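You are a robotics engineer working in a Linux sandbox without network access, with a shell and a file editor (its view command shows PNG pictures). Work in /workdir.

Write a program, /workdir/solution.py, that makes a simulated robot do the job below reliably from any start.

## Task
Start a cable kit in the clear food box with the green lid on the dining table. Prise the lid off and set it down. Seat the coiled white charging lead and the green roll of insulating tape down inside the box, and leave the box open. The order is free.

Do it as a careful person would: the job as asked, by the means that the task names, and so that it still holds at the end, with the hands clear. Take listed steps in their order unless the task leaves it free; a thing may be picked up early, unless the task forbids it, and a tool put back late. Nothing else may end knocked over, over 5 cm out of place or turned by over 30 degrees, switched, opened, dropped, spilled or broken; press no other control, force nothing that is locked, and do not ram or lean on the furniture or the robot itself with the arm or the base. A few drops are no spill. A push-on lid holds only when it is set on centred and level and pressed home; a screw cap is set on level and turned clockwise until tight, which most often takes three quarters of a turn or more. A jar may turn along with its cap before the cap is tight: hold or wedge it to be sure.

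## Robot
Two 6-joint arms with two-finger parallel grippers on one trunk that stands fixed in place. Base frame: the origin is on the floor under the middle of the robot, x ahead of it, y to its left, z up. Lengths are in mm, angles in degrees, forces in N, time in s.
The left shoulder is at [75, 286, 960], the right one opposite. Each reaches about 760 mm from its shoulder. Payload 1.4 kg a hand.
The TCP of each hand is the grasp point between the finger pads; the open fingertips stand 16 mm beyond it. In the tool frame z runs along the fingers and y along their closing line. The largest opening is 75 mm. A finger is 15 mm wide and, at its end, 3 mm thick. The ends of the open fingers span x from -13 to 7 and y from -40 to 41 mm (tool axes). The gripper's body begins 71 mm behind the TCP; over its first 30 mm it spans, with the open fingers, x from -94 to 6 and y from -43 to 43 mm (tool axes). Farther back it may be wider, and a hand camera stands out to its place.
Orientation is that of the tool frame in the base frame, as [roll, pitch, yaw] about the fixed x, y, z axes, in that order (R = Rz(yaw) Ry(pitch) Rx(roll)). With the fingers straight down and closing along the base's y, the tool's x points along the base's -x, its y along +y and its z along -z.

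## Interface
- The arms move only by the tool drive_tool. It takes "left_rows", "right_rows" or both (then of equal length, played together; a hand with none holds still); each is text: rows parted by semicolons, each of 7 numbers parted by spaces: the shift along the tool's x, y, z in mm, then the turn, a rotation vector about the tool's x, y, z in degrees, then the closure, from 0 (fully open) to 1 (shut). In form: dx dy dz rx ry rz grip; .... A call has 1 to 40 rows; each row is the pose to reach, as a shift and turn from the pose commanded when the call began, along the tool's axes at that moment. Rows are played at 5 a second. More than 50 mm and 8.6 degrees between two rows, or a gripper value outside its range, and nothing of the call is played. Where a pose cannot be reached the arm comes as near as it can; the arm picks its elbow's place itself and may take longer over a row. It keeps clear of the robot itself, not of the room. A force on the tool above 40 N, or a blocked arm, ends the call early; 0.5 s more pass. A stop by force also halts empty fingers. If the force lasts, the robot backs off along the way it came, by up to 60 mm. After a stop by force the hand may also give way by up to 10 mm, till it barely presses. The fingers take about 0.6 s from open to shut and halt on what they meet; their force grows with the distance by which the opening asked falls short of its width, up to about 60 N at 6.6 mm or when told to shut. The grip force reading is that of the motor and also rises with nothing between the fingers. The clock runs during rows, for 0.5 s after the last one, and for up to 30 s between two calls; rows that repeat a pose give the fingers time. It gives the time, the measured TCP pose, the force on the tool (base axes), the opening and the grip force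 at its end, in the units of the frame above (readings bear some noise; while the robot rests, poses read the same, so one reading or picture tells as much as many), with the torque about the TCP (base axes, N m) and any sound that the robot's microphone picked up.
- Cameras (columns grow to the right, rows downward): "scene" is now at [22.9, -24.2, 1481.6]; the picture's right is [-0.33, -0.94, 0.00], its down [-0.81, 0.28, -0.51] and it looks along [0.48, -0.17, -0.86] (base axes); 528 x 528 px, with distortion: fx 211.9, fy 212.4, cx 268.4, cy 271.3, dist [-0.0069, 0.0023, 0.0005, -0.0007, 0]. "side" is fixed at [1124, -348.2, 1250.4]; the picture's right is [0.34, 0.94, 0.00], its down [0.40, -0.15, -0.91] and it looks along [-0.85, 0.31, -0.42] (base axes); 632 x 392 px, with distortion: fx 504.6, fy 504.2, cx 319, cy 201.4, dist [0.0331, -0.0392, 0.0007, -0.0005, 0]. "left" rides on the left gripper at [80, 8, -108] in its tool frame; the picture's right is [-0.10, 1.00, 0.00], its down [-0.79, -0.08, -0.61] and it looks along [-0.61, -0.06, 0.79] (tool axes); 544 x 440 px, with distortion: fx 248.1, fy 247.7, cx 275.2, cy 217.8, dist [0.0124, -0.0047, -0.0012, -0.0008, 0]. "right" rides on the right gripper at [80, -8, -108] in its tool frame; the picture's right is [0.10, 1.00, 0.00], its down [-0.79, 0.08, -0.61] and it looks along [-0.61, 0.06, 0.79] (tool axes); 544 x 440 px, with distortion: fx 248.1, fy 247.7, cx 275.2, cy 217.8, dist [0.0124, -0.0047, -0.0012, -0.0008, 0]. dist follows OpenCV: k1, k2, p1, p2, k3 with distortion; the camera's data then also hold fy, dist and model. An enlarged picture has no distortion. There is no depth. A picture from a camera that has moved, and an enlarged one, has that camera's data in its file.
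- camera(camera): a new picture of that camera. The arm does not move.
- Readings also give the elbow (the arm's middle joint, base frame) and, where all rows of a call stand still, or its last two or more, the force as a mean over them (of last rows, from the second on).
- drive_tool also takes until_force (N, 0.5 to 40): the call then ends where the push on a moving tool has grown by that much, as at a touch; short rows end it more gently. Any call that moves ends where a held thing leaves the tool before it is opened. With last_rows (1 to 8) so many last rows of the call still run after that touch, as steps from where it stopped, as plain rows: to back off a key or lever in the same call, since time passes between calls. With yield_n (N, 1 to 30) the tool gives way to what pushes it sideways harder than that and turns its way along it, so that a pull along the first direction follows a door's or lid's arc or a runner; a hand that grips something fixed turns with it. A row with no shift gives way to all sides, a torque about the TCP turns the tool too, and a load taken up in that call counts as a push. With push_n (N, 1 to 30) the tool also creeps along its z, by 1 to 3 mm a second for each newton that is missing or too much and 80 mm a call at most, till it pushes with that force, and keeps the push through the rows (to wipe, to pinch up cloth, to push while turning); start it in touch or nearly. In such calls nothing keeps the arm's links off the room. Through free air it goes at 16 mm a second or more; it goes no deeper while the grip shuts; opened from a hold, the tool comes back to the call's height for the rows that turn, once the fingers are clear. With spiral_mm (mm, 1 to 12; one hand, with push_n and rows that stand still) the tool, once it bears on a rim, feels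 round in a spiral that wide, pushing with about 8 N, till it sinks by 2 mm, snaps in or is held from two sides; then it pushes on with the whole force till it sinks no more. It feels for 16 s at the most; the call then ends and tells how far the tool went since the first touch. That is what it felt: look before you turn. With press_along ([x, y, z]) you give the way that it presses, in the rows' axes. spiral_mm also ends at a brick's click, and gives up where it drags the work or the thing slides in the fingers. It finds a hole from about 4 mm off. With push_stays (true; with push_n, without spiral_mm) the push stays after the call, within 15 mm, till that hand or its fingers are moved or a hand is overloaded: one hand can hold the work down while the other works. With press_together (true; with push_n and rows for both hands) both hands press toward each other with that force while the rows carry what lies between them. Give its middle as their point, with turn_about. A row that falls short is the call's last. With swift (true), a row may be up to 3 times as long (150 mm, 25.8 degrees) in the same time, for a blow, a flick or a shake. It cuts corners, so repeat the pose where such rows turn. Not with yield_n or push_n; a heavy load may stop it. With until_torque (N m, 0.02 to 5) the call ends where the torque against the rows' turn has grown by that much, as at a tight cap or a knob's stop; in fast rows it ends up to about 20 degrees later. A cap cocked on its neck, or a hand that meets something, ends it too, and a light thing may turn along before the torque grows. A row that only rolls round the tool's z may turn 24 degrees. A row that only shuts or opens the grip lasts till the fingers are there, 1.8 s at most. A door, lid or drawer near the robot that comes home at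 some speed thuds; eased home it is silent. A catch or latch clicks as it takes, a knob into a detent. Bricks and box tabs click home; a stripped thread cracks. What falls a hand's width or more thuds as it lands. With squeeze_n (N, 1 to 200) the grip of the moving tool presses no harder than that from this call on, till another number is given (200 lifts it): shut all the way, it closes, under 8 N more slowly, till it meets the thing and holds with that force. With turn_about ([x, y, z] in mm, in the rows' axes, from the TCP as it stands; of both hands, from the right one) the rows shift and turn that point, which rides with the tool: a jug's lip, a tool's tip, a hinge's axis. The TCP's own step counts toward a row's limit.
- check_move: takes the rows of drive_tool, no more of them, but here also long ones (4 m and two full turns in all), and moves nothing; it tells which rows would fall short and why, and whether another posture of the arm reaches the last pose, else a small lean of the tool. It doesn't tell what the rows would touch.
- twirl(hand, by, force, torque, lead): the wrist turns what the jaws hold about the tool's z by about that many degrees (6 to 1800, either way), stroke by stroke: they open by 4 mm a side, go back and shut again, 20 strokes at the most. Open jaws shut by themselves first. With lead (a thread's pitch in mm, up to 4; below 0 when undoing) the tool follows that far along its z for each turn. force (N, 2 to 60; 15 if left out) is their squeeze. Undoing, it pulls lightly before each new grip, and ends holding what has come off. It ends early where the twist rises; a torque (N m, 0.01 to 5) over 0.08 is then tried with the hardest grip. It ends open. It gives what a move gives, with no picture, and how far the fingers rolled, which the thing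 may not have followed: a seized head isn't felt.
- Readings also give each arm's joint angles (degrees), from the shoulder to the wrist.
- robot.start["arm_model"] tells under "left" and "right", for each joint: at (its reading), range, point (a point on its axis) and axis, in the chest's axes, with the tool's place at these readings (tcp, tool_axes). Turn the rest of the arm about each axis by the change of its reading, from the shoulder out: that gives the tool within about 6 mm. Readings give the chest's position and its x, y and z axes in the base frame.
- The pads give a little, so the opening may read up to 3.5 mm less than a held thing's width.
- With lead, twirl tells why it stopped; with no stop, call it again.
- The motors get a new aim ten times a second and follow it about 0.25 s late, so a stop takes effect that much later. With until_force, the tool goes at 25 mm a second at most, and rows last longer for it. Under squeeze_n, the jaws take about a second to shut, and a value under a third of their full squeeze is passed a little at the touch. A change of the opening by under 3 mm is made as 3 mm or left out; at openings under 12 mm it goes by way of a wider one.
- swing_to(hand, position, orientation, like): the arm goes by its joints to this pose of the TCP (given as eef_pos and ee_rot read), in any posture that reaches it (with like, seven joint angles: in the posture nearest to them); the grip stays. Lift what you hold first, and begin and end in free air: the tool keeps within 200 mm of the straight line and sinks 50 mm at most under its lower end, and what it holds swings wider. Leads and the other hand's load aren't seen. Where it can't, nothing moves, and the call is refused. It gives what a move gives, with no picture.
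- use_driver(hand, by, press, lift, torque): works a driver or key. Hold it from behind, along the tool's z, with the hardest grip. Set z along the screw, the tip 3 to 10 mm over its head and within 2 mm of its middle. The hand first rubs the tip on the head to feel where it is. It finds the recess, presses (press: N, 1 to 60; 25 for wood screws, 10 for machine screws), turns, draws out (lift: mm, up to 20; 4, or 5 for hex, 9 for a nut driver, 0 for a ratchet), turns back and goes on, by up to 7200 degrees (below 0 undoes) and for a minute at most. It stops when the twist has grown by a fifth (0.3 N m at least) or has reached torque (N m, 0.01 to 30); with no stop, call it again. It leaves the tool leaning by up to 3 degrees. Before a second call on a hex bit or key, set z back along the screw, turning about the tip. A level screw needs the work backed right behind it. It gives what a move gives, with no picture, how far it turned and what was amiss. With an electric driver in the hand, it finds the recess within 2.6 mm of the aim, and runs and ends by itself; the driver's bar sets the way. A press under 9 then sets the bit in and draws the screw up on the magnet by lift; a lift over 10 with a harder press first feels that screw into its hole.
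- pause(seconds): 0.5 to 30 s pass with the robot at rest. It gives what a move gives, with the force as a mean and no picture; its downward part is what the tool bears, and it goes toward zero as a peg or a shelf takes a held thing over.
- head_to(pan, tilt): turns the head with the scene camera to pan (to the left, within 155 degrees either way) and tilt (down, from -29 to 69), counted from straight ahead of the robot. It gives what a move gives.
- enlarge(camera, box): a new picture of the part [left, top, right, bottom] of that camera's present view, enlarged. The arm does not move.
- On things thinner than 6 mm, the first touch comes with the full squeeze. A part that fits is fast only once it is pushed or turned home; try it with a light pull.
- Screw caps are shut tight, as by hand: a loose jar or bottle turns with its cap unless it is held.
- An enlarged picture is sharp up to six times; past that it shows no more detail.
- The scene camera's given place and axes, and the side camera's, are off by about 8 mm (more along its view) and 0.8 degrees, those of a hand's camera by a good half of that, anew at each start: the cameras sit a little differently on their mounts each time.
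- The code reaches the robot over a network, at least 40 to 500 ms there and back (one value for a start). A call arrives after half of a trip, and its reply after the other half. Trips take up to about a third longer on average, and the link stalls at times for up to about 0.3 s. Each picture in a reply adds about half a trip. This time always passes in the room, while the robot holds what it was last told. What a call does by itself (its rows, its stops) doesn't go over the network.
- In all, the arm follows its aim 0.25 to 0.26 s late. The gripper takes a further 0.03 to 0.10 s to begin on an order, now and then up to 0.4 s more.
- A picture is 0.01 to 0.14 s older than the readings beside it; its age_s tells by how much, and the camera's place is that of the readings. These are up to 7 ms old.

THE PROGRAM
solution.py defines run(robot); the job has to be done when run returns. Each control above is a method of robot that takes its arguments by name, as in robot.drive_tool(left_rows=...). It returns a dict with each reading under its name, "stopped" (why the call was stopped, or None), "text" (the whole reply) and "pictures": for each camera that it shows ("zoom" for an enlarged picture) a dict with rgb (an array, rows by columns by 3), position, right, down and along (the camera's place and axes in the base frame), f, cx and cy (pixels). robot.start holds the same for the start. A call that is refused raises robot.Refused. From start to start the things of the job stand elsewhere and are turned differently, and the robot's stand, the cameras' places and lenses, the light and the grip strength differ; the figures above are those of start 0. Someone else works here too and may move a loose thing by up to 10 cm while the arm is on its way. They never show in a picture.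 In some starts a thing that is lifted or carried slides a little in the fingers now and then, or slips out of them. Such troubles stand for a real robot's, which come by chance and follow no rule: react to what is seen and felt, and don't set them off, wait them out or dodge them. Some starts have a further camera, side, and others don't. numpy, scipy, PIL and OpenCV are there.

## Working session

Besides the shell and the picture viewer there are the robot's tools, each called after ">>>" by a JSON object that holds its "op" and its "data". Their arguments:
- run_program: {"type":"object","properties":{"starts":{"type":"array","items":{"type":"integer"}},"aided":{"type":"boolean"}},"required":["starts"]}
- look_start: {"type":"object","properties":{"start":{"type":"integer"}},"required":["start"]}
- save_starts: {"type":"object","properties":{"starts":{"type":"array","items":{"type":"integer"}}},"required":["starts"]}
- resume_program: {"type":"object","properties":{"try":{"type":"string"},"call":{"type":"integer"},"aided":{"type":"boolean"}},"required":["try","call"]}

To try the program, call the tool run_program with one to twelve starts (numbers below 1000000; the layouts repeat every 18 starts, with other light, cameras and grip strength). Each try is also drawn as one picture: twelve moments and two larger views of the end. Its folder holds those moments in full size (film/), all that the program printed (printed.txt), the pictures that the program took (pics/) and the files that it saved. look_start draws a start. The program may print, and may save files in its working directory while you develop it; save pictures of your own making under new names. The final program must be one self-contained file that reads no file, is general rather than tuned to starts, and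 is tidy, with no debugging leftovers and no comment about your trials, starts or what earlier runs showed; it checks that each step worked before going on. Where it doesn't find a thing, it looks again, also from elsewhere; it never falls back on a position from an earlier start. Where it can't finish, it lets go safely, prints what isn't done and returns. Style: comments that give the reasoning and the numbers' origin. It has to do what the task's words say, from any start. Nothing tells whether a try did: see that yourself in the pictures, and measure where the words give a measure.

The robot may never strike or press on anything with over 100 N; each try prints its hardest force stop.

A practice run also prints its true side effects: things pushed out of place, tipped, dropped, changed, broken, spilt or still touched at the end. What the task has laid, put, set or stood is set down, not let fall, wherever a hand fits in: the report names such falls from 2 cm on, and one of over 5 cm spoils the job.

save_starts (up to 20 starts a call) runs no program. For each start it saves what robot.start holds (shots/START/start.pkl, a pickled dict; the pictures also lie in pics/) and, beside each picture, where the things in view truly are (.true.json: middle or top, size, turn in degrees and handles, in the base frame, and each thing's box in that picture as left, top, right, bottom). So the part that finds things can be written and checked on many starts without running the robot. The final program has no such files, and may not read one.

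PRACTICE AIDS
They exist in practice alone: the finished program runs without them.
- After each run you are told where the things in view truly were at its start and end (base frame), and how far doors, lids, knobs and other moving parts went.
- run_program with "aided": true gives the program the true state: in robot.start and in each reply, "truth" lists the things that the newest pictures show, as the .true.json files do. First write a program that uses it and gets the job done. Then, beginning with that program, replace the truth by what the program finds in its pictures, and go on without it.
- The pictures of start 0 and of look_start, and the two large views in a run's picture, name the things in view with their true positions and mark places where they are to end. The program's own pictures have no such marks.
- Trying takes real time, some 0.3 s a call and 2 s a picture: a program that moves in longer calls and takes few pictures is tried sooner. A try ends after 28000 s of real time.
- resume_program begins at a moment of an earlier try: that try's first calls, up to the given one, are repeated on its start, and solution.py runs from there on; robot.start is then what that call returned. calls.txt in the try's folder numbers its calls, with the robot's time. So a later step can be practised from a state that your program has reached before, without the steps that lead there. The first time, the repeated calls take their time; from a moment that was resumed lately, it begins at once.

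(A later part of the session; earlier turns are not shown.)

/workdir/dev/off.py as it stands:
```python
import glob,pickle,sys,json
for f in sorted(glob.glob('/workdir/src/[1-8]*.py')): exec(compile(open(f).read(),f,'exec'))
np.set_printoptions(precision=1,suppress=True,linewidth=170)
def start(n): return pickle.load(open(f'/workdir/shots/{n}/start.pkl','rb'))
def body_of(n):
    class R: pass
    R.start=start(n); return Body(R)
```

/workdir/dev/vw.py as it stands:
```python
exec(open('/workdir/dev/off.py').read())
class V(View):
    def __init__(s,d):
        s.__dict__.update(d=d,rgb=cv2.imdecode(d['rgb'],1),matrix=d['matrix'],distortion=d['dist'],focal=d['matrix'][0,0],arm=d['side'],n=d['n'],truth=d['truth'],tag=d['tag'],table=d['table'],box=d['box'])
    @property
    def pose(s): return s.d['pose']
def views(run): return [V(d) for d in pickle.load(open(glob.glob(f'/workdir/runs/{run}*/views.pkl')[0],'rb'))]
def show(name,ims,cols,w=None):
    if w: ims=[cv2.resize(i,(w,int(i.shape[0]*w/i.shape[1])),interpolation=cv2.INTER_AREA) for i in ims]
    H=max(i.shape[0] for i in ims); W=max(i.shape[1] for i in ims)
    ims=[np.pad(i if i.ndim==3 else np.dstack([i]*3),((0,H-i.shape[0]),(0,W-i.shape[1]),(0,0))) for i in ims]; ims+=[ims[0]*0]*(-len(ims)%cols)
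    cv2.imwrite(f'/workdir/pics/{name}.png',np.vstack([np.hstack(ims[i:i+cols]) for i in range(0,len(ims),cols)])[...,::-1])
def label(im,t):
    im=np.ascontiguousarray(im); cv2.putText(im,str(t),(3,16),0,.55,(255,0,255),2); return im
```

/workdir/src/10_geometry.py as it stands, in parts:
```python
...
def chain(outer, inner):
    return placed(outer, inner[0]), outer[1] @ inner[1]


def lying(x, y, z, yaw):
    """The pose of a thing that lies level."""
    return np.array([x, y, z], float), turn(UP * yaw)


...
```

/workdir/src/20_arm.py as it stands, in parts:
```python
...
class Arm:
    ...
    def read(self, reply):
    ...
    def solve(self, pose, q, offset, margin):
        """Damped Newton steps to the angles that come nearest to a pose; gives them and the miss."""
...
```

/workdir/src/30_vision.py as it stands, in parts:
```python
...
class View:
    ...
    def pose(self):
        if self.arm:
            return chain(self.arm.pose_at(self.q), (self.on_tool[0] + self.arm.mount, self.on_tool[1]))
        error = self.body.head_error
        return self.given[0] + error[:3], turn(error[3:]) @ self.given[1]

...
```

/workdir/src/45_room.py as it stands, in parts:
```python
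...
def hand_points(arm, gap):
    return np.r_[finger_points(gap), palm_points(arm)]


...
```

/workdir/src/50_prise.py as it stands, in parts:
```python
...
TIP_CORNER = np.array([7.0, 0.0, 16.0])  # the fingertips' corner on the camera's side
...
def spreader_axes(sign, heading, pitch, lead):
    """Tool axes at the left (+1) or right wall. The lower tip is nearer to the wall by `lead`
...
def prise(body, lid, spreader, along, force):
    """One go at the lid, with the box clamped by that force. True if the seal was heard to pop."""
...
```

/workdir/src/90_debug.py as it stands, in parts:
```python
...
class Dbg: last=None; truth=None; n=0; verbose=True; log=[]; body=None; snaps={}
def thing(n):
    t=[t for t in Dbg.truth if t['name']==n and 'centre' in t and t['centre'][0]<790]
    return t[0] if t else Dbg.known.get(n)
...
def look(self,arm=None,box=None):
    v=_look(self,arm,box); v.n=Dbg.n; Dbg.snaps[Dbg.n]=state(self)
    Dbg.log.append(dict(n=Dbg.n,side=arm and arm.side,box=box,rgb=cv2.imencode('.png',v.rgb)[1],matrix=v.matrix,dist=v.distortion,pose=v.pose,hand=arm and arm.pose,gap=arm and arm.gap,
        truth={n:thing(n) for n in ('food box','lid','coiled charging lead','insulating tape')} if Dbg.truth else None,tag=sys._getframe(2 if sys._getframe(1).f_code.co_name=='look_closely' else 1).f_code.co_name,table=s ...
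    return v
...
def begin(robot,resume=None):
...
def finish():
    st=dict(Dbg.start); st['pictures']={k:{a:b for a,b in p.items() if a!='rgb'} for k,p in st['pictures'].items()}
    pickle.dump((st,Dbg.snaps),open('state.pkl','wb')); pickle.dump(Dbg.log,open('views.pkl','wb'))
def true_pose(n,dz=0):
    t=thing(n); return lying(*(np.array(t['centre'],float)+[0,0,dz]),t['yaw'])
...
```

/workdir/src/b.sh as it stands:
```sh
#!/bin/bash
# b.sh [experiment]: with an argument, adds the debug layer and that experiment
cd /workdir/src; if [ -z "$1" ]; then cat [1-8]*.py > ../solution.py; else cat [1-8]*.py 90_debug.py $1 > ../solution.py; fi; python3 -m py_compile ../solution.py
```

>>> {"op": "resume_program", "data": {"try": "024_start3", "call": 26, "aided": true}}

```text
start 3: the program ran to its end; ended at 158 s after 128 calls; force stops 0; side effects: none; picture: runs/027_start3/film.png
truly, at the start (base frame, mm): food box middle [530.0, -50.0, 795.0], turned 0.0 degrees; coiled charging lead middle [471.0, -281.0, 771.0], turned -86.0 degrees; insulating tape middle [579.0, 76.0, 769.0], turned 140.0 degrees; lid middle [530.0, -50.0, 828.0], turned 0.0 degrees
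truly, at the end (base frame, mm): food box middle [535.0, -44.0, 795.0], turned 3.0 degrees; coiled charging lead middle [471.0, -281.0, 771.0], turned -86.0 degrees; food box top [535.0, -44.0, 764.0], turned 3.0 degrees; insulating tape middle [579.0, 76.0, 769.0], turned 140.0 degrees; lid middle [535.0, -44.0, 828.0], turned 3.0 degrees; salt mill top middle [853.0, -144.0, 881.0], turned to 0.0 degrees (shut 0.0, open 360.0); salt mill middle [853.0, -144.0, 810.0], turned -90.0 degrees; mill tray middle [898.0, -138.0, 767.0], turned -82.0 degrees; mayonnaise bottle middle [902.0, 53.0, 847.0], turned -40.0 degrees; lid middle [902.0, 53.0, 921.0], turned -40.0 degrees; lid middle [902.0, -32.0, 886.0], turned -30.0 degrees; chilli sauce bottle middle [902.0, -32.0, 829.0], turned -30.0 degrees; condiment caddy middle [928.0, 55.0, 867.0], turned -87.0 degrees; wallet flap middle [922.0, -255.0, 780.0], turned to -0.0 degrees (shut 0.0, open 175.0); wallet middle [922.0, -255.0, 766.0], turned -86.0 degrees; pepper mill top middle [942.0, -132.0, 881.0], turned to 0.0 degrees (shut 0.0, open 360.0)
truly, parts that move: salt mill top turns from 0 (shut) to 360 (open) degrees: 0 at the start, 0 to 0 on the way, 0 at the end; wallet flap turns from 0 (shut) to 175 (open) degrees: -0 at the start, -0 to -0 on the way, -0 at the end; pepper mill top turns from 0 (shut) to 360 (open) degrees: 0 at the start, 0 to 0 on the way, 0 at the end
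box [530, -50, 795] y0 t0 | lid [530, -50, 828] y0 t0 | coil [471, -281, 771] y-86 t0 | tape [579, 76, 769] y140 t0
(53, 22, 8) 14 11 [530. -50. 833.]
   g10.2 G0.0 up 5,64.6,-10.8 low -5.7,62.2,-22.6 lead 8.4 nz 0.74 p 22 z821 t0,0 
   g23.7 G0.0 up 11,68.1,-6.1 low -8.7,62.7,-27.8 lead 10.6 nz 0.75 p 19 z826 t3,3 
(53, 22, 7) 14 11 [532. -50. 833.]
   g9.9 G0.1 up 6,63.9,-12.9 low -4.3,61.9,-24.6 lead 7.3 nz 0.73 p 22 z819 t0,0 
   g14.7 G0.1 up 9,64.9,-9.5 low -4.2,62.2,-25.0 lead 7.4 nz 0.73 p 22 z820 t0,0 
   g18.3 G0.0 up 11,64.5,-8.3 low -5.1,61.3,-26.5 lead 7.6 nz 0.73 p 22 z821 t0,0 
   g22.8 G0.0 up 12,65.8,-7.0 low -6.2,61.7,-28.7 lead 8.1 nz 0.74 p 21 z822 t1,1 
(53, 22, 8) 14 18 [532. -51. 833.]
   g9.9 G0.2 up 6,64.4,-10.7 low -4.9,62.0,-22.5 lead 8.6 nz 0.73 p 21 z819 t0,0 
   g15.3 G0.1 up 9,65.1,-7.7 low -5.2,61.8,-23.6 lead 9.0 nz 0.73 p 21 z821 t0,0 
   g19.5 G0.1 up 11,66.3,-7.1 low -5.7,61.9,-26.2 lead 9.9 nz 0.73 p 20 z822 t1,1 
   g23.7 G0.1 up 12,67.4,-6.5 low -6.7,61.8,-28.7 lead 10.9 nz 0.74 p 18 z824 t3,3 
   g27.3 G0.1 up 14,68.2,-0.2 low -6.5,62.4,-25.5 lead 10.1 nz 0.73 p 19 z825 t1,1 
(44, 13, 7) 14 10 [536. -52. 833.]
   g9.0 G0.0 up 8,63.4,-12.3 low 2.2,61.5,-25.9 lead 7.1 nz 0.66 p 13 z819 t0,0 
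   g15.0 G0.0 up 10,64.1,-8.9 low 1.3,61.5,-28.0 lead 7.1 nz 0.66 p 13 z820 t0,0 
   g19.8 G0.2 up 10,64.8,-8.3 low 0.0,61.3,-31.7 lead 7.7 nz 0.67 p 12 z820 t1,1 
(47, 15, 6.5) 14 9.5 [534. -47. 833.]
   g9.9 G0.2 up 3,63.5,-11.5 low -4.8,61.7,-25.4 lead 6.6 nz 0.70 p 15 z820 t0,0 
   g14.7 G0.0 up 4,64.1,-9.0 low -5.3,61.6,-27.2 lead 6.8 nz 0.69 p 15 z820 t0,0 
   g19.5 G0.0 up 5,64.8,-8.3 low -7.1,61.7,-30.6 lead 6.9 nz 0.70 p 15 z820 t1,1
```

```bash
cd /workdir/src; cat > x6.py <<'E'
TRIES=[((53,22,8),12,11,[(0,14),(0,18)]),((48,15,8.5),12,11,[(0,14),(0,18),(0,22)])]
_p=Dbg.probe
def pr(body,S,lid):
    _p(body,S,lid); body.look(S,[222,140,322,221])
Dbg.probe=staticmethod(pr)
def run(robot):
    global SLANT,DEPTH,STEPS
    body=begin(robot,('024_start3',26)); Dbg.verbose=None
    try:
        shift=np.array([-6.5,1.5,.9])
        for SLANT,N,DEPTH,STEPS in TRIES:
            t=true_pose('lid',5); print(SLANT,N,DEPTH,t[0])
            try:
                if prise(body,(t[0]+shift,t[1]),body.left,5,N): break
            except Trouble as e: print(e)
    finally: finish()
E
./b.sh x6.py
```

```text
(no output)
```

>>> {"op": "resume_program", "data": {"try": "024_start3", "call": 26, "aided": true}}

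```text
start 3: the program ran to its end; ended at 78 s after 56 calls; force stops 0; side effects: none; picture: runs/028_start3/film.png
truly, at the start (base frame, mm): food box middle [530.0, -50.0, 795.0], turned 0.0 degrees; coiled charging lead middle [471.0, -281.0, 771.0], turned -86.0 degrees; insulating tape middle [579.0, 76.0, 769.0], turned 140.0 degrees; lid middle [530.0, -50.0, 828.0], turned 0.0 degrees
truly, at the end (base frame, mm): food box middle [531.0, -50.0, 795.0], turned 0.0 degrees; coiled charging lead middle [471.0, -281.0, 771.0], turned -86.0 degrees; insulating tape middle [579.0, 76.0, 769.0], turned 140.0 degrees; lid middle [531.0, -49.0, 829.0], turned 1.0 degrees; salt mill top middle [853.0, -144.0, 881.0], turned to 0.0 degrees (shut 0.0, open 360.0); salt mill middle [853.0, -144.0, 810.0], turned -90.0 degrees; mill tray middle [898.0, -138.0, 767.0], turned -82.0 degrees; mayonnaise bottle middle [902.0, 53.0, 847.0], turned -40.0 degrees; lid middle [902.0, 53.0, 921.0], turned -40.0 degrees; lid middle [902.0, -32.0, 886.0], turned -30.0 degrees; chilli sauce bottle middle [902.0, -32.0, 829.0], turned -30.0 degrees; condiment caddy middle [928.0, 55.0, 867.0], turned -87.0 degrees; wallet flap middle [922.0, -255.0, 780.0], turned to -0.0 degrees (shut 0.0, open 175.0); wallet middle [922.0, -255.0, 766.0], turned -86.0 degrees; pepper mill top middle [942.0, -132.0, 881.0], turned to 0.0 degrees (shut 0.0, open 360.0); pepper mill middle [942.0, -132.0, 810.0], turned -90.0 degrees
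truly, parts that move: salt mill top turns from 0 (shut) to 360 (open) degrees: 0 at the start, 0 to 0 on the way, 0 at the end; wallet flap turns from 0 (shut) to 175 (open) degrees: -0 at the start, -0 to -0 on the way, -0 at the end; pepper mill top turns from 0 (shut) to 360 (open) degrees: 0 at the start, 0 to 0 on the way, 0 at the end
box [530, -50, 795] y0 t0 | lid [530, -50, 828] y0 t0 | coil [471, -281, 771] y-86 t0 | tape [579, 76, 769] y140 t0
(53, 22, 8) 12 11 [530. -50. 833.]
   g10.2 G0.0 up 5,64.6,-10.3 low -6.0,62.2,-22.1 lead 8.6 nz 0.73 p 22 z821 t0,0 
   g14.1 G0.0 up 8,65.0,-7.7 low -5.8,62.0,-22.3 lead 8.5 nz 0.73 p 22 z822 t0,0 
   g17.7 G0.0 up 9,66.3,-7.2 low -6.7,62.5,-24.5 lead 9.2 nz 0.74 p 21 z823 t1,1 
(48, 15, 8.5) 12 11 [530. -50. 833.]
   g9.9 G0.1 up 5,64.2,-10.5 low -3.1,61.8,-24.0 lead 8.9 nz 0.71 p 15 z820 t0,0 
   g13.8 G0.0 up 6,64.4,-8.5 low -4.5,61.7,-25.4 lead 7.7 nz 0.71 p 16 z821 t1,1 
[77] l [516.3  27.1 822.6] F[-4 14  2] g17 ; r [ 525.5 -128.2  818.2] F[ -3 -11   1] g66  pop lid [532, -49, 832] y1 t1
   g17.4 G0.1 up 7,64.4,-8.6 low -5.3,60.9,-28.5 lead 8.7 nz 0.72 p 15 z823 t1,1 pop
```

```bash
cd /workdir; cat > dev/r3.py <<'E'
exec(open('/workdir/dev/vw.py').read())
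vs=[v for v in views(sys.argv[1]) if v.tag==sys.argv[2]]
show('t',[label(np.rot90((255*(v.rgb/255)**.7).astype(np.uint8),int(sys.argv[4])),v.n) for v in vs],int(sys.argv[3]))
E
python3 dev/r3.py 028 pr 4 1
```

```text
(no output)
```

View /workdir/pics/t.png

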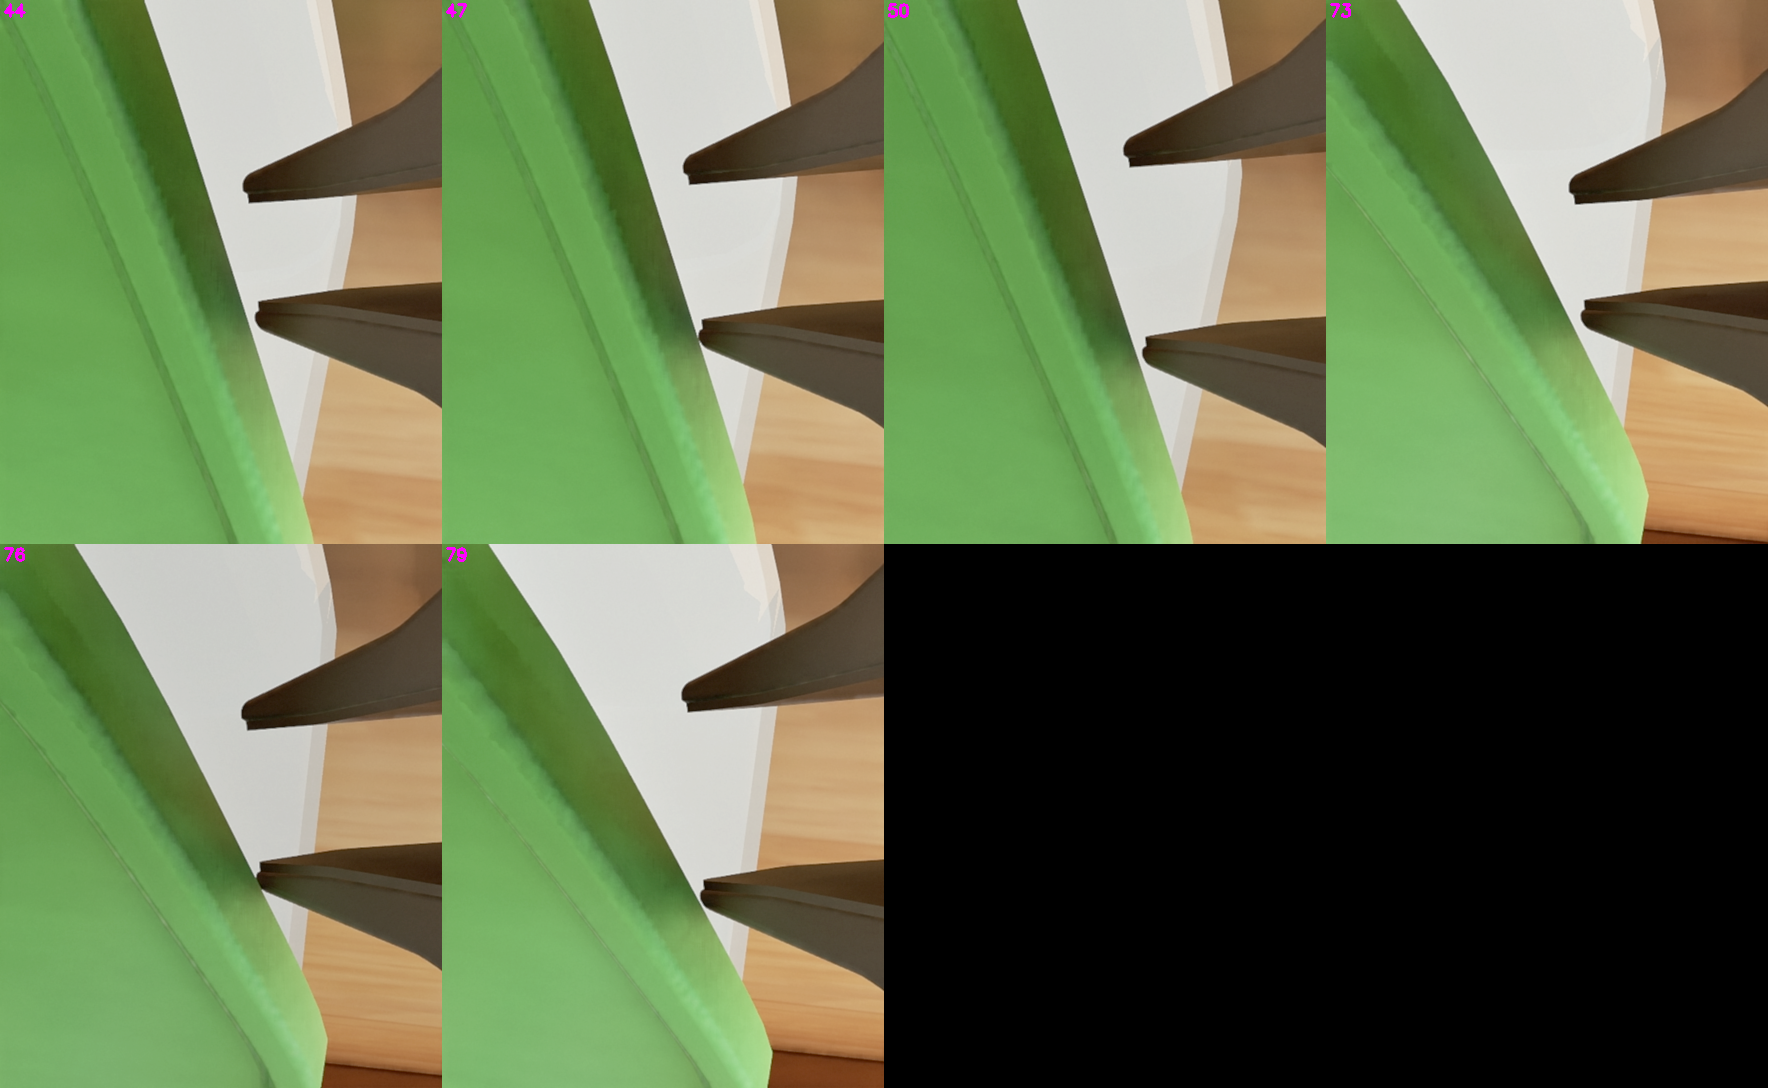

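```bash
cd /workdir/src; cat > x6.py <<'E'
TRIES=[((60,30,8),28,11,[(0,15),(0,20),(0,25)]),((56,26,8),28,11,[(0,15),(0,20),(0,25)]),((53,22,8),28,11,[(0,15),(0,20)]),((50,19,8),28,11,[(0,15),(0,20)])]
def run(robot):
    global SLANT,DEPTH,STEPS
    body=begin(robot,('024_start3',26)); Dbg.verbose=None
    try:
        shift=np.array([-6.5,1.5,.9])
        for SLANT,N,DEPTH,STEPS in TRIES:
            t=true_pose('lid',5); print(SLANT,N,DEPTH,t[0])
            try:
                if prise(body,(t[0]+shift,t[1]),body.left,5,N): break
            except Trouble as e: print(e)
    finally: finish()
E
./b.sh x6.py
```

```text
(no output)
```

>>> {"op": "resume_program", "data": {"try": "024_start3", "call": 26, "aided": true}}

```text
start 3: the program ran to its end; ended at 133 s after 104 calls; force stops 0; side effects: none; picture: runs/029_start3/film.png
truly, at the start (base frame, mm): food box middle [530.0, -50.0, 795.0], turned 0.0 degrees; coiled charging lead middle [471.0, -281.0, 771.0], turned -86.0 degrees; insulating tape middle [579.0, 76.0, 769.0], turned 140.0 degrees; lid middle [530.0, -50.0, 828.0], turned 0.0 degrees
truly, at the end (base frame, mm): food box middle [542.0, -45.0, 795.0], turned -1.0 degrees; coiled charging lead middle [471.0, -281.0, 771.0], turned -86.0 degrees; insulating tape middle [579.0, 76.0, 769.0], turned 140.0 degrees; lid middle [542.0, -45.0, 828.0], turned -1.0 degrees; salt mill top middle [853.0, -144.0, 881.0], turned to 0.0 degrees (shut 0.0, open 360.0); salt mill middle [853.0, -144.0, 810.0], turned -90.0 degrees; mayonnaise bottle middle [902.0, 53.0, 847.0], turned -40.0 degrees; lid middle [902.0, 53.0, 921.0], turned -40.0 degrees; mill tray middle [898.0, -138.0, 767.0], turned -82.0 degrees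; lid middle [902.0, -32.0, 886.0], turned -30.0 degrees; chilli sauce bottle middle [902.0, -32.0, 829.0], turned -30.0 degrees; condiment caddy middle [928.0, 55.0, 867.0], turned -87.0 degrees; wallet flap middle [922.0, -255.0, 780.0], turned to -0.0 degrees (shut 0.0, open 175.0); wallet middle [922.0, -255.0, 766.0], turned -86.0 degrees; pepper mill top middle [942.0, -132.0, 881.0], turned to 0.0 degrees (shut 0.0, open 360.0); relish bottle middle [946.0, 131.0, 842.0], turned -60.0 degrees
truly, parts that move: salt mill top turns from 0 (shut) to 360 (open) degrees: 0 at the start, 0 to 0 on the way, 0 at the end; wallet flap turns from 0 (shut) to 175 (open) degrees: -0 at the start, -0 to -0 on the way, -0 at the end; pepper mill top turns from 0 (shut) to 360 (open) degrees: 0 at the start, 0 to 0 on the way, 0 at the end
box [530, -50, 795] y0 t0 | lid [530, -50, 828] y0 t0 | coil [471, -281, 771] y-86 t0 | tape [579, 76, 769] y140 t0
(60, 30, 8) 28 11 [530. -50. 833.]
   g10.2 G0.0 up 2,63.7,-12.7 low -11.8,62.1,-21.2 lead 5.3 nz 0.74 p 32 z823 t0,0 
   g15.0 G0.0 up 4,64.2,-11.6 low -13.3,62.2,-22.7 lead 5.3 nz 0.74 p 32 z823 t0,0 
   g19.8 G0.0 up 7,64.5,-10.3 low -14.8,62.0,-23.9 lead 5.5 nz 0.74 p 32 z823 t0,0 
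   g24.9 G0.1 up 8,64.2,-9.8 low -18.3,61.6,-26.3 lead 4.8 nz 0.74 p 32 z822 t0,0 
(56, 26, 8) 28 11 [534. -47. 833.]
   g9.6 G0.0 up 4,64.2,-14.1 low -7.9,62.1,-24.0 lead 7.6 nz 0.73 p 27 z820 t0,0 
   g14.4 G0.1 up 8,65.1,-10.1 low -7.3,62.4,-23.1 lead 7.6 nz 0.73 p 27 z823 t0,0 
   g20.1 G0.1 up 12,65.7,-7.1 low -7.3,62.1,-24.0 lead 7.9 nz 0.72 p 27 z824 t0,0 
   g24.6 G0.1 up 13,66.3,-6.5 low -9.4,62.0,-26.4 lead 8.1 nz 0.72 p 27 z824 t1,1 
(53, 22, 8) 28 11 [537. -47. 833.]
   g9.9 G0.0 up 4,64.5,-11.4 low -6.5,61.9,-23.0 lead 9.3 nz 0.72 p 22 z822 t0,0 
   g14.4 G0.0 up 7,65.4,-8.4 low -6.2,61.9,-23.4 lead 9.7 nz 0.71 p 22 z823 t0,0 
   g19.8 G0.1 up 9,66.8,-6.7 low -7.5,62.0,-25.8 lead 10.8 nz 0.72 p 20 z825 t1,2 
(50, 19, 8) 28 11 [541. -47. 833.]
   g10.2 G0.0 up 2,64.0,-10.5 low -7.2,61.5,-23.4 lead 9.1 nz 0.70 p 19 z823 t0,0 
   g15.0 G0.1 up 5,64.6,-9.2 low -6.9,61.2,-26.1 lead 9.2 nz 0.69 p 19 z822 t0,0 
   g19.2 G0.0 up 7,65.6,-7.7 low -7.8,61.3,-28.0 lead 9.9 nz 0.69 p 18 z823 t1,1
```

```bash
cd /workdir/src; sed -i '1s/.*/TRIES=[((48,15,8.5),1.5,11,[(0,14),(0,18),(0,22)]),((48,15,8.5),4,11,[(0,14),(0,18),(0,22)]),((48,15,8.5),26,11,[(0,13),(0,16),(0,19),(0,22)])]/' x6.py; cat >> x6.py <<'E'
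def tr2():
    b,l=thing('food box'),thing('lid'); return f"box {b['centre']} {b['foot_top_z']} lid {l['centre']} {l['foot_top_z']}"
_p=Dbg.probe
def pr(body,S,lid):
    _p(body,S,lid); print('        ',tr2(),Dbg.last['left_wrist_force'],Dbg.last['left_torque'],Dbg.last['right_wrist_force'],body.right.pose[0])
Dbg.probe=staticmethod(pr)
E
./b.sh x6.py
```

```text
(no output)
```

>>> {"op": "resume_program", "data": {"try": "024_start3", "call": 26, "aided": true}}

```text
start 3: the program ran to its end; ended at 108 s after 82 calls; force stops 0; side effects: none; picture: runs/030_start3/film.png
truly, at the start (base frame, mm): food box middle [530.0, -50.0, 795.0], turned 0.0 degrees; coiled charging lead middle [471.0, -281.0, 771.0], turned -86.0 degrees; insulating tape middle [579.0, 76.0, 769.0], turned 140.0 degrees; lid middle [530.0, -50.0, 828.0], turned 0.0 degrees
truly, at the end (base frame, mm): food box middle [529.0, -50.0, 795.0], turned -1.0 degrees; coiled charging lead middle [471.0, -281.0, 771.0], turned -86.0 degrees; insulating tape middle [579.0, 76.0, 769.0], turned 140.0 degrees; lid middle [529.0, -50.0, 829.0], turned -1.0 degrees; salt mill top middle [853.0, -144.0, 881.0], turned to 0.0 degrees (shut 0.0, open 360.0); salt mill middle [853.0, -144.0, 810.0], turned -90.0 degrees; mayonnaise bottle middle [902.0, 53.0, 847.0], turned -40.0 degrees; lid middle [902.0, 53.0, 921.0], turned -40.0 degrees; mill tray middle [898.0, -138.0, 767.0], turned -82.0 degrees; lid middle [902.0, -32.0, 886.0], turned -30.0 degrees; chilli sauce bottle middle [902.0, -32.0, 829.0], turned -30.0 degrees; condiment caddy middle [928.0, 55.0, 867.0], turned -87.0 degrees; wallet flap middle [922.0, -255.0, 780.0], turned to -0.0 degrees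 (shut 0.0, open 175.0); wallet middle [922.0, -255.0, 766.0], turned -86.0 degrees; pepper mill top middle [942.0, -132.0, 881.0], turned to 0.0 degrees (shut 0.0, open 360.0); pepper mill middle [942.0, -132.0, 810.0], turned -90.0 degrees
truly, parts that move: salt mill top turns from 0 (shut) to 360 (open) degrees: 0 at the start, 0 to 0 on the way, 0 at the end; wallet flap turns from 0 (shut) to 175 (open) degrees: -0 at the start, -0 to -0 on the way, -0 at the end; pepper mill top turns from 0 (shut) to 360 (open) degrees: 0 at the start, 0 to 0 on the way, 0 at the end
132.8  815.8]
   g21.3 G0.1 up 8,67.5,-6.8 low -5.4,62.1,-30.1 lead 11.3 nz 0.73 p 12 z823 t3,3 
         box [532.0, -48.0, 798.0] [759.0, 836.0] lid [532.0, -50.0, 831.0] [822.0, 840.0] [-1.8, 2.4, 1.3] [0.33, 0.05, 0.16] [-2.4, -2.1, 0.1] [ 523.5 -133.   815.6]
(48, 15, 8.5) 4 11 [530. -50. 833.]
   g9.0 G0.0 up 4,64.3,-11.6 low -3.7,62.0,-24.3 lead 8.7 nz 0.71 p 15 z818 t0,0 
         box [531.0, -49.0, 795.0] [760.0, 829.0] lid [531.0, -49.0, 828.0] [823.0, 833.0] [-0.1, 3.6, 0.6] [0.08, 0.11, 0.1] [1.6, -3.9, 0.3] [ 523.8 -131.8  815.9]
   g13.8 G0.1 up 6,65.0,-8.0 low -3.8,61.8,-25.0 lead 9.3 nz 0.71 p 14 z821 t0,0 
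         box [531.0, -49.0, 795.0] [760.0, 830.0] lid [531.0, -49.0, 829.0] [823.0, 834.0] [-0.3, 4.2, 1.9] [0.05, -0.06, 0.1] [1.3, -3.7, -0.8] [ 523.6 -131.8  815.8]
   g17.4 G0.1 up 7,66.0,-7.4 low -4.9,62.0,-27.4 lead 9.8 nz 0.72 p 13 z822 t1,1 
         box [531.0, -49.0, 796.0] [760.0, 832.0] lid [531.0, -50.0, 830.0] [823.0, 836.0] [-2.6, 5.3, 2.8] [0.17, 0.02, 0.11] [1.5, -4.2, 0.2] [ 523.3 -132.2  815.6]
   g22.2 G0.0 up 8,68.0,-6.3 low -5.5,62.5,-30.4 lead 11.3 nz 0.73 p 12 z824 t3,3 
         box [531.0, -49.0, 798.0] [760.0, 836.0] lid [531.0, -51.0, 831.0] [823.0, 840.0] [-1.3, 5.0, 1.2] [0.18, 0.01, 0.1] [2.1, -3.5, -0.5] [ 523.6 -132.9  815.3]
(48, 15, 8.5) 26 11 [528. -51. 833.]
   g10.2 G0.2 up 5,64.2,-10.6 low -3.1,61.5,-24.5 lead 9.4 nz 0.70 p 15 z821 t0,0 
         box [533.0, -50.0, 795.0] [760.0, 829.0] lid [533.0, -50.0, 828.0] [823.0, 833.0] [-1.9, 26.5, 1.3] [0.36, 0.18, -0.07] [-3.1, -24.8, 5.0] [ 522.2 -123.8  817.4]
   g12.9 G0.1 up 6,64.8,-8.4 low -2.9,61.7,-24.6 lead 9.6 nz 0.70 p 14 z822 t0,0 
         box [533.0, -50.0, 795.0] [760.0, 829.0] lid [533.0, -50.0, 828.0] [823.0, 833.0] [-3.0, 26.2, 1.5] [0.75, 0.35, 0.21] [-2.8, -24.4, 5.0] [ 522.4 -123.9  817.5]
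   g13.5 G0.0 up 7,65.0,-7.8 low -2.9,61.7,-24.5 lead 9.6 nz 0.70 p 14 z823 t0,0 
         box [533.0, -50.0, 795.0] [760.0, 829.0] lid [533.0, -50.0, 828.0] [823.0, 833.0] [-1.8, 25.6, 2.8] [0.56, 0.25, 0.18] [-2.2, -25.4, 5.4] [ 522.4 -124.   817.5]
[104] l [518.1  21.8 825.1] F[-2 27  3] g19 ; r [ 522.5 -123.9  817.2] F[ -3 -25   4] g66  pop box [533, -50, 797] y-1 t2 | lid [533, -50, 832] y-1 t4
   g19.2 G0.1 up 8,65.4,-9.9 low -4.2,60.0,-31.4 lead 12.3 nz 0.72 p 11 z825 t2,4 pop
         box [533.0, -50.0, 797.0] [760.0, 834.0] lid [533.0, -50.0, 832.0] [823.0, 841.0] [-2.4, 27.0, 2.6] [0.49, 0.06, 0.05] [-3.1, -24.9, 4.4] [ 522.5 -123.9  817.2]
```

```bash
cd /workdir/src; sed -i '1s/.*/S3=[(0,14.5),(0,18.5),(0,22.5)]; TRIES=[((38,12,9),18,11,S3),((42,13,9),18,11,S3),((45,14,9),18,11,S3),((49,17,9),18,11,S3)]/; /^def tr2/,$d' x6.py;  ./b.sh x6.py
```

```text
(no output)
```

>>> {"op": "resume_program", "data": {"try": "024_start3", "call": 26, "aided": true}}

```text
start 3: the program ran to its end; ended at 135 s after 106 calls; force stops 0; side effects: none; picture: runs/031_start3/film.png
truly, at the start (base frame, mm): food box middle [530.0, -50.0, 795.0], turned 0.0 degrees; coiled charging lead middle [471.0, -281.0, 771.0], turned -86.0 degrees; insulating tape middle [579.0, 76.0, 769.0], turned 140.0 degrees; lid middle [530.0, -50.0, 828.0], turned 0.0 degrees
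truly, at the end (base frame, mm): food box middle [531.0, -48.0, 795.0], turned 1.0 degrees; coiled charging lead middle [471.0, -281.0, 771.0], turned -86.0 degrees; insulating tape middle [579.0, 76.0, 769.0], turned 140.0 degrees; lid middle [531.0, -48.0, 829.0], turned 0.0 degrees; salt mill top middle [853.0, -144.0, 881.0], turned to 0.0 degrees (shut 0.0, open 360.0); salt mill middle [853.0, -144.0, 810.0], turned -90.0 degrees; mill tray middle [898.0, -138.0, 767.0], turned -82.0 degrees; mayonnaise bottle middle [902.0, 53.0, 847.0], turned -40.0 degrees; lid middle [902.0, 53.0, 921.0], turned -40.0 degrees; lid middle [902.0, -32.0, 886.0], turned -30.0 degrees; chilli sauce bottle middle [902.0, -32.0, 829.0], turned -30.0 degrees; wallet flap middle [922.0, -255.0, 780.0], turned to -0.0 degrees (shut 0.0, open 175.0); condiment caddy middle [928.0, 55.0, 867.0], turned -87.0 degrees; wallet middle [922.0, -255.0, 766.0], turned -86.0 degrees; pepper mill top middle [942.0, -132.0, 881.0], turned to 0.0 degrees (shut 0.0, open 360.0); pepper mill middle [942.0, -132.0, 810.0], turned -90.0 degrees
truly, parts that move: salt mill top turns from 0 (shut) to 360 (open) degrees: 0 at the start, 0 to 0 on the way, 0 at the end; wallet flap turns from 0 (shut) to 175 (open) degrees: -0 at the start, -0 to -0 on the way, -0 at the end; pepper mill top turns from 0 (shut) to 360 (open) degrees: 0 at the start, 0 to 0 on the way, 0 at the end
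box [530, -50, 795] y0 t0 | lid [530, -50, 828] y0 t0 | coil [471, -281, 771] y-86 t0 | tape [579, 76, 769] y140 t0
(38, 12, 9) 18 11 [530. -50. 833.]
   g10.2 G0.0 up 8,63.6,-12.0 low 1.7,61.0,-26.8 lead 9.2 nz 0.58 p 12 z819 t0,0 
   g14.1 G0.1 up 8,64.1,-10.4 low 1.1,60.9,-28.8 lead 9.2 nz 0.58 p 12 z819 t0,0 
   g18.9 G0.0 up 9,64.8,-8.6 low 0.2,60.8,-31.4 lead 9.3 nz 0.58 p 12 z818 t0,0 
   g22.2 G0.1 up 10,65.3,-7.4 low -0.3,60.8,-33.3 lead 9.2 nz 0.58 p 12 z819 t0,1 
(42, 13, 9) 18 11 [528. -49. 833.]
   g9.3 G0.1 up 5,63.7,-11.5 low -1.0,61.1,-25.2 lead 9.7 nz 0.62 p 13 z820 t0,0 
   g14.1 G0.0 up 6,64.3,-10.6 low -1.9,61.0,-28.5 lead 9.5 nz 0.62 p 13 z819 t0,0 
   g17.7 G0.1 up 8,65.3,-7.8 low -2.1,61.2,-29.0 lead 10.0 nz 0.62 p 13 z820 t0,0 
   g21.9 G0.0 up 8,66.8,-6.9 low -2.9,61.5,-31.9 lead 11.1 nz 0.63 p 12 z822 t2,2 
(45, 14, 9) 18 11 [528. -49. 833.]
   g9.3 G0.0 up 4,64.3,-11.3 low -2.5,61.7,-24.7 lead 9.6 nz 0.67 p 14 z820 t0,0 
   g14.1 G0.1 up 7,64.8,-8.5 low -2.6,61.4,-26.0 lead 9.5 nz 0.67 p 14 z820 t0,0 
   g18.3 G0.0 up 8,66.6,-7.5 low -3.2,62.1,-28.7 lead 10.6 nz 0.67 p 13 z822 t1,1 
   g21.9 G0.1 up 9,67.3,-6.7 low -3.0,61.6,-31.1 lead 11.9 nz 0.67 p 11 z824 t3,3 
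(49, 17, 9) 18 11 [529. -49. 833.]
   g10.2 G0.0 up 5,64.3,-10.1 low -3.9,61.6,-23.4 lead 9.6 nz 0.71 p 17 z821 t0,0 
[128] l [514.6  26.6 822.8] F[-4 19  2] g14 ; r [ 523.8 -124.4  817.6] F[ -7 -17   4] g66  pop box [531, -49, 795] y1 t0 | lid [531, -47, 830] y1 t1
   g14.1 G0.0 up 6,63.9,-9.6 low -4.8,60.2,-26.0 lead 10.6 nz 0.72 p 16 z823 t0,1 pop
```

```bash
cd /workdir/src; sed -i '1s/.*/S3=[(0,15),(0,19.5),(0,24)]; TRIES=[((63,31,9),26,11,S3),((59,26,9),26,11,S3),((56,22,9),24,11,S3),((53,19,9),20,11,S3)]/' x6.py;  ./b.sh x6.py
```

```text
(no output)
```

>>> {"op": "resume_program", "data": {"try": "024_start3", "call": 26, "aided": true}}

```text
start 3: the program ran to its end; ended at 79 s after 52 calls; force stops 0; side effects: none; picture: runs/032_start3/film.png
truly, at the start (base frame, mm): food box middle [530.0, -50.0, 795.0], turned 0.0 degrees; coiled charging lead middle [471.0, -281.0, 771.0], turned -86.0 degrees; insulating tape middle [579.0, 76.0, 769.0], turned 140.0 degrees; lid middle [530.0, -50.0, 828.0], turned 0.0 degrees
truly, at the end (base frame, mm): food box middle [537.0, -42.0, 795.0], turned 0.0 degrees; coiled charging lead middle [471.0, -281.0, 771.0], turned -86.0 degrees; food box top [537.0, -42.0, 764.0], turned 0.0 degrees; insulating tape middle [579.0, 76.0, 769.0], turned 140.0 degrees; lid middle [537.0, -42.0, 829.0], turned 0.0 degrees; salt mill top middle [853.0, -144.0, 881.0], turned to 0.0 degrees (shut 0.0, open 360.0); salt mill middle [853.0, -144.0, 810.0], turned -90.0 degrees; mayonnaise bottle middle [902.0, 53.0, 847.0], turned -40.0 degrees; lid middle [902.0, 53.0, 921.0], turned -40.0 degrees; mill tray middle [898.0, -138.0, 767.0], turned -82.0 degrees; lid middle [902.0, -32.0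, 886.0], turned -30.0 degrees; chilli sauce bottle middle [902.0, -32.0, 829.0], turned -30.0 degrees; condiment caddy middle [928.0, 55.0, 867.0], turned -87.0 degrees; wallet flap middle [922.0, -255.0, 780.0], turned to -0.0 degrees (shut 0.0, open 175.0); wallet middle [922.0, -255.0, 766.0], turned -86.0 degrees; pepper mill top middle [942.0, -132.0, 881.0], turned to 0.0 degrees (shut 0.0, open 360.0)
truly, parts that move: salt mill top turns from 0 (shut) to 360 (open) degrees: 0 at the start, 0 to 0 on the way, 0 at the end; wallet flap turns from 0 (shut) to 175 (open) degrees: -0 at the start, -0 to -0 on the way, -0 at the end; pepper mill top turns from 0 (shut) to 360 (open) degrees: 0 at the start, 0 to 0 on the way, 0 at the end
box [530, -50, 795] y0 t0 | lid [530, -50, 828] y0 t0 | coil [471, -281, 771] y-86 t0 | tape [579, 76, 769] y140 t0
(63, 31, 9) 26 11 [530. -50. 833.]
   g10.2 G0.0 up 2,63.9,-9.3 low -11.9,62.5,-16.6 lead 5.1 nz 0.76 p 33 z826 t0,0 
   g15.0 G0.0 up 5,64.6,-8.7 low -13.9,62.7,-18.1 lead 5.1 nz 0.76 p 33 z825 t0,0 
   g18.9 G0.1 up 7,64.7,-8.2 low -15.6,62.6,-19.3 lead 5.0 nz 0.76 p 33 z825 t0,0 
   g23.7 G0.1 up 9,64.9,-8.2 low -17.7,62.3,-21.4 lead 5.0 nz 0.76 p 33 z824 t0,0 
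(59, 26, 9) 26 11 [533. -45. 833.]
   g9.6 G0.0 up -1,64.1,-12.9 low -13.3,62.3,-21.9 lead 6.7 nz 0.76 p 28 z821 t0,0 
   g14.4 G0.1 up 3,64.9,-9.7 low -13.4,62.5,-21.6 lead 6.6 nz 0.76 p 28 z823 t0,0 
[74] l [520.6  31.1 823.9] F[ 1 22 -2] g20 ; r [ 527.4 -115.1  817. ] F[  1 -24   4] g66  pop box [539, -42, 795] y0 t0 | lid [539, -41, 830] y-1 t1
   g19.5 G0.0 up 7,64.2,-10.6 low -13.8,60.9,-25.5 lead 7.4 nz 0.77 p 27 z824 t0,1 pop
```

```bash
cd /workdir; cat > dev/r1.py <<'E'
exec(open('/workdir/dev/off.py').read())
b=body_of(0)
def margin(arm,pose):
    q,miss=arm.solve(pose,arm.zero,np.zeros(6),-30)
    m=np.minimum(q-arm.low,arm.high-q); return f"{m.min():3.0f}j{m.argmin()+1}" if miss<.5 else ' --- '
n=np.array([0,-.993,.118])
for s in ((48,15,8.5),(52,17,8.5),(54,20,8.5),(55,22,8),(56,24,8),(57,26,8),(59,26,9)):
    R=spreader_axes(1,*s); P=(hand_points(b.left,10)-(TIP_CORNER-[0,8,0]))@R.T
    o=[margin(b.left,chain(lying(bx,by,833,0),(np.array([5,62.5,-11])-R@(TIP_CORNER-[0,8,0]),R))) for bx in (480,530,580) for by in (-50,0,50)]
    print(s,'n',(n@R*1000).round(),'v %.2f'%-R[2,1],'low %.1f'%(-73-P[:,2].min()),*o)
E
python3 dev/r1.py
```

```text
(48, 15, 8.5) n [730.  46. 682.] v 0.85 low -5.9   7j6  10j6  12j4   8j6  11j6  14j6   9j6  11j6  14j6
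(52, 17, 8.5) n [698.  53. 714.] v 0.80 low -4.4   5j6   9j6  13j6   6j6   9j6  13j6   7j6  10j6  13j6
(54, 20, 8.5) n [697.  60. 715.] v 0.74 low -6.3   3j6   7j6  13j6   4j6   8j6  13j6   5j6   9j6  13j6
(55, 22, 8) n [702.  55. 710.] v 0.71 low -8.8   3j6   7j6  13j6   4j6   8j6  13j6   5j6   9j6  14j6
(56, 24, 8) n [708.  60. 704.] v 0.66 low -11.1   2j6   7j6  13j6   3j6   8j6  13j6   4j6   8j6  14j6
(57, 26, 8) n [714.  65. 697.] v 0.62 low -13.9   1j6   6j6  13j6   2j6   7j6  13j6   3j6   8j6  13j6
(59, 26, 9) n [695.  88. 713.] v 0.57 low -12.0  -2j6   4j6  11j6  -0j6   5j6  11j6   1j6   6j6  12j6
```

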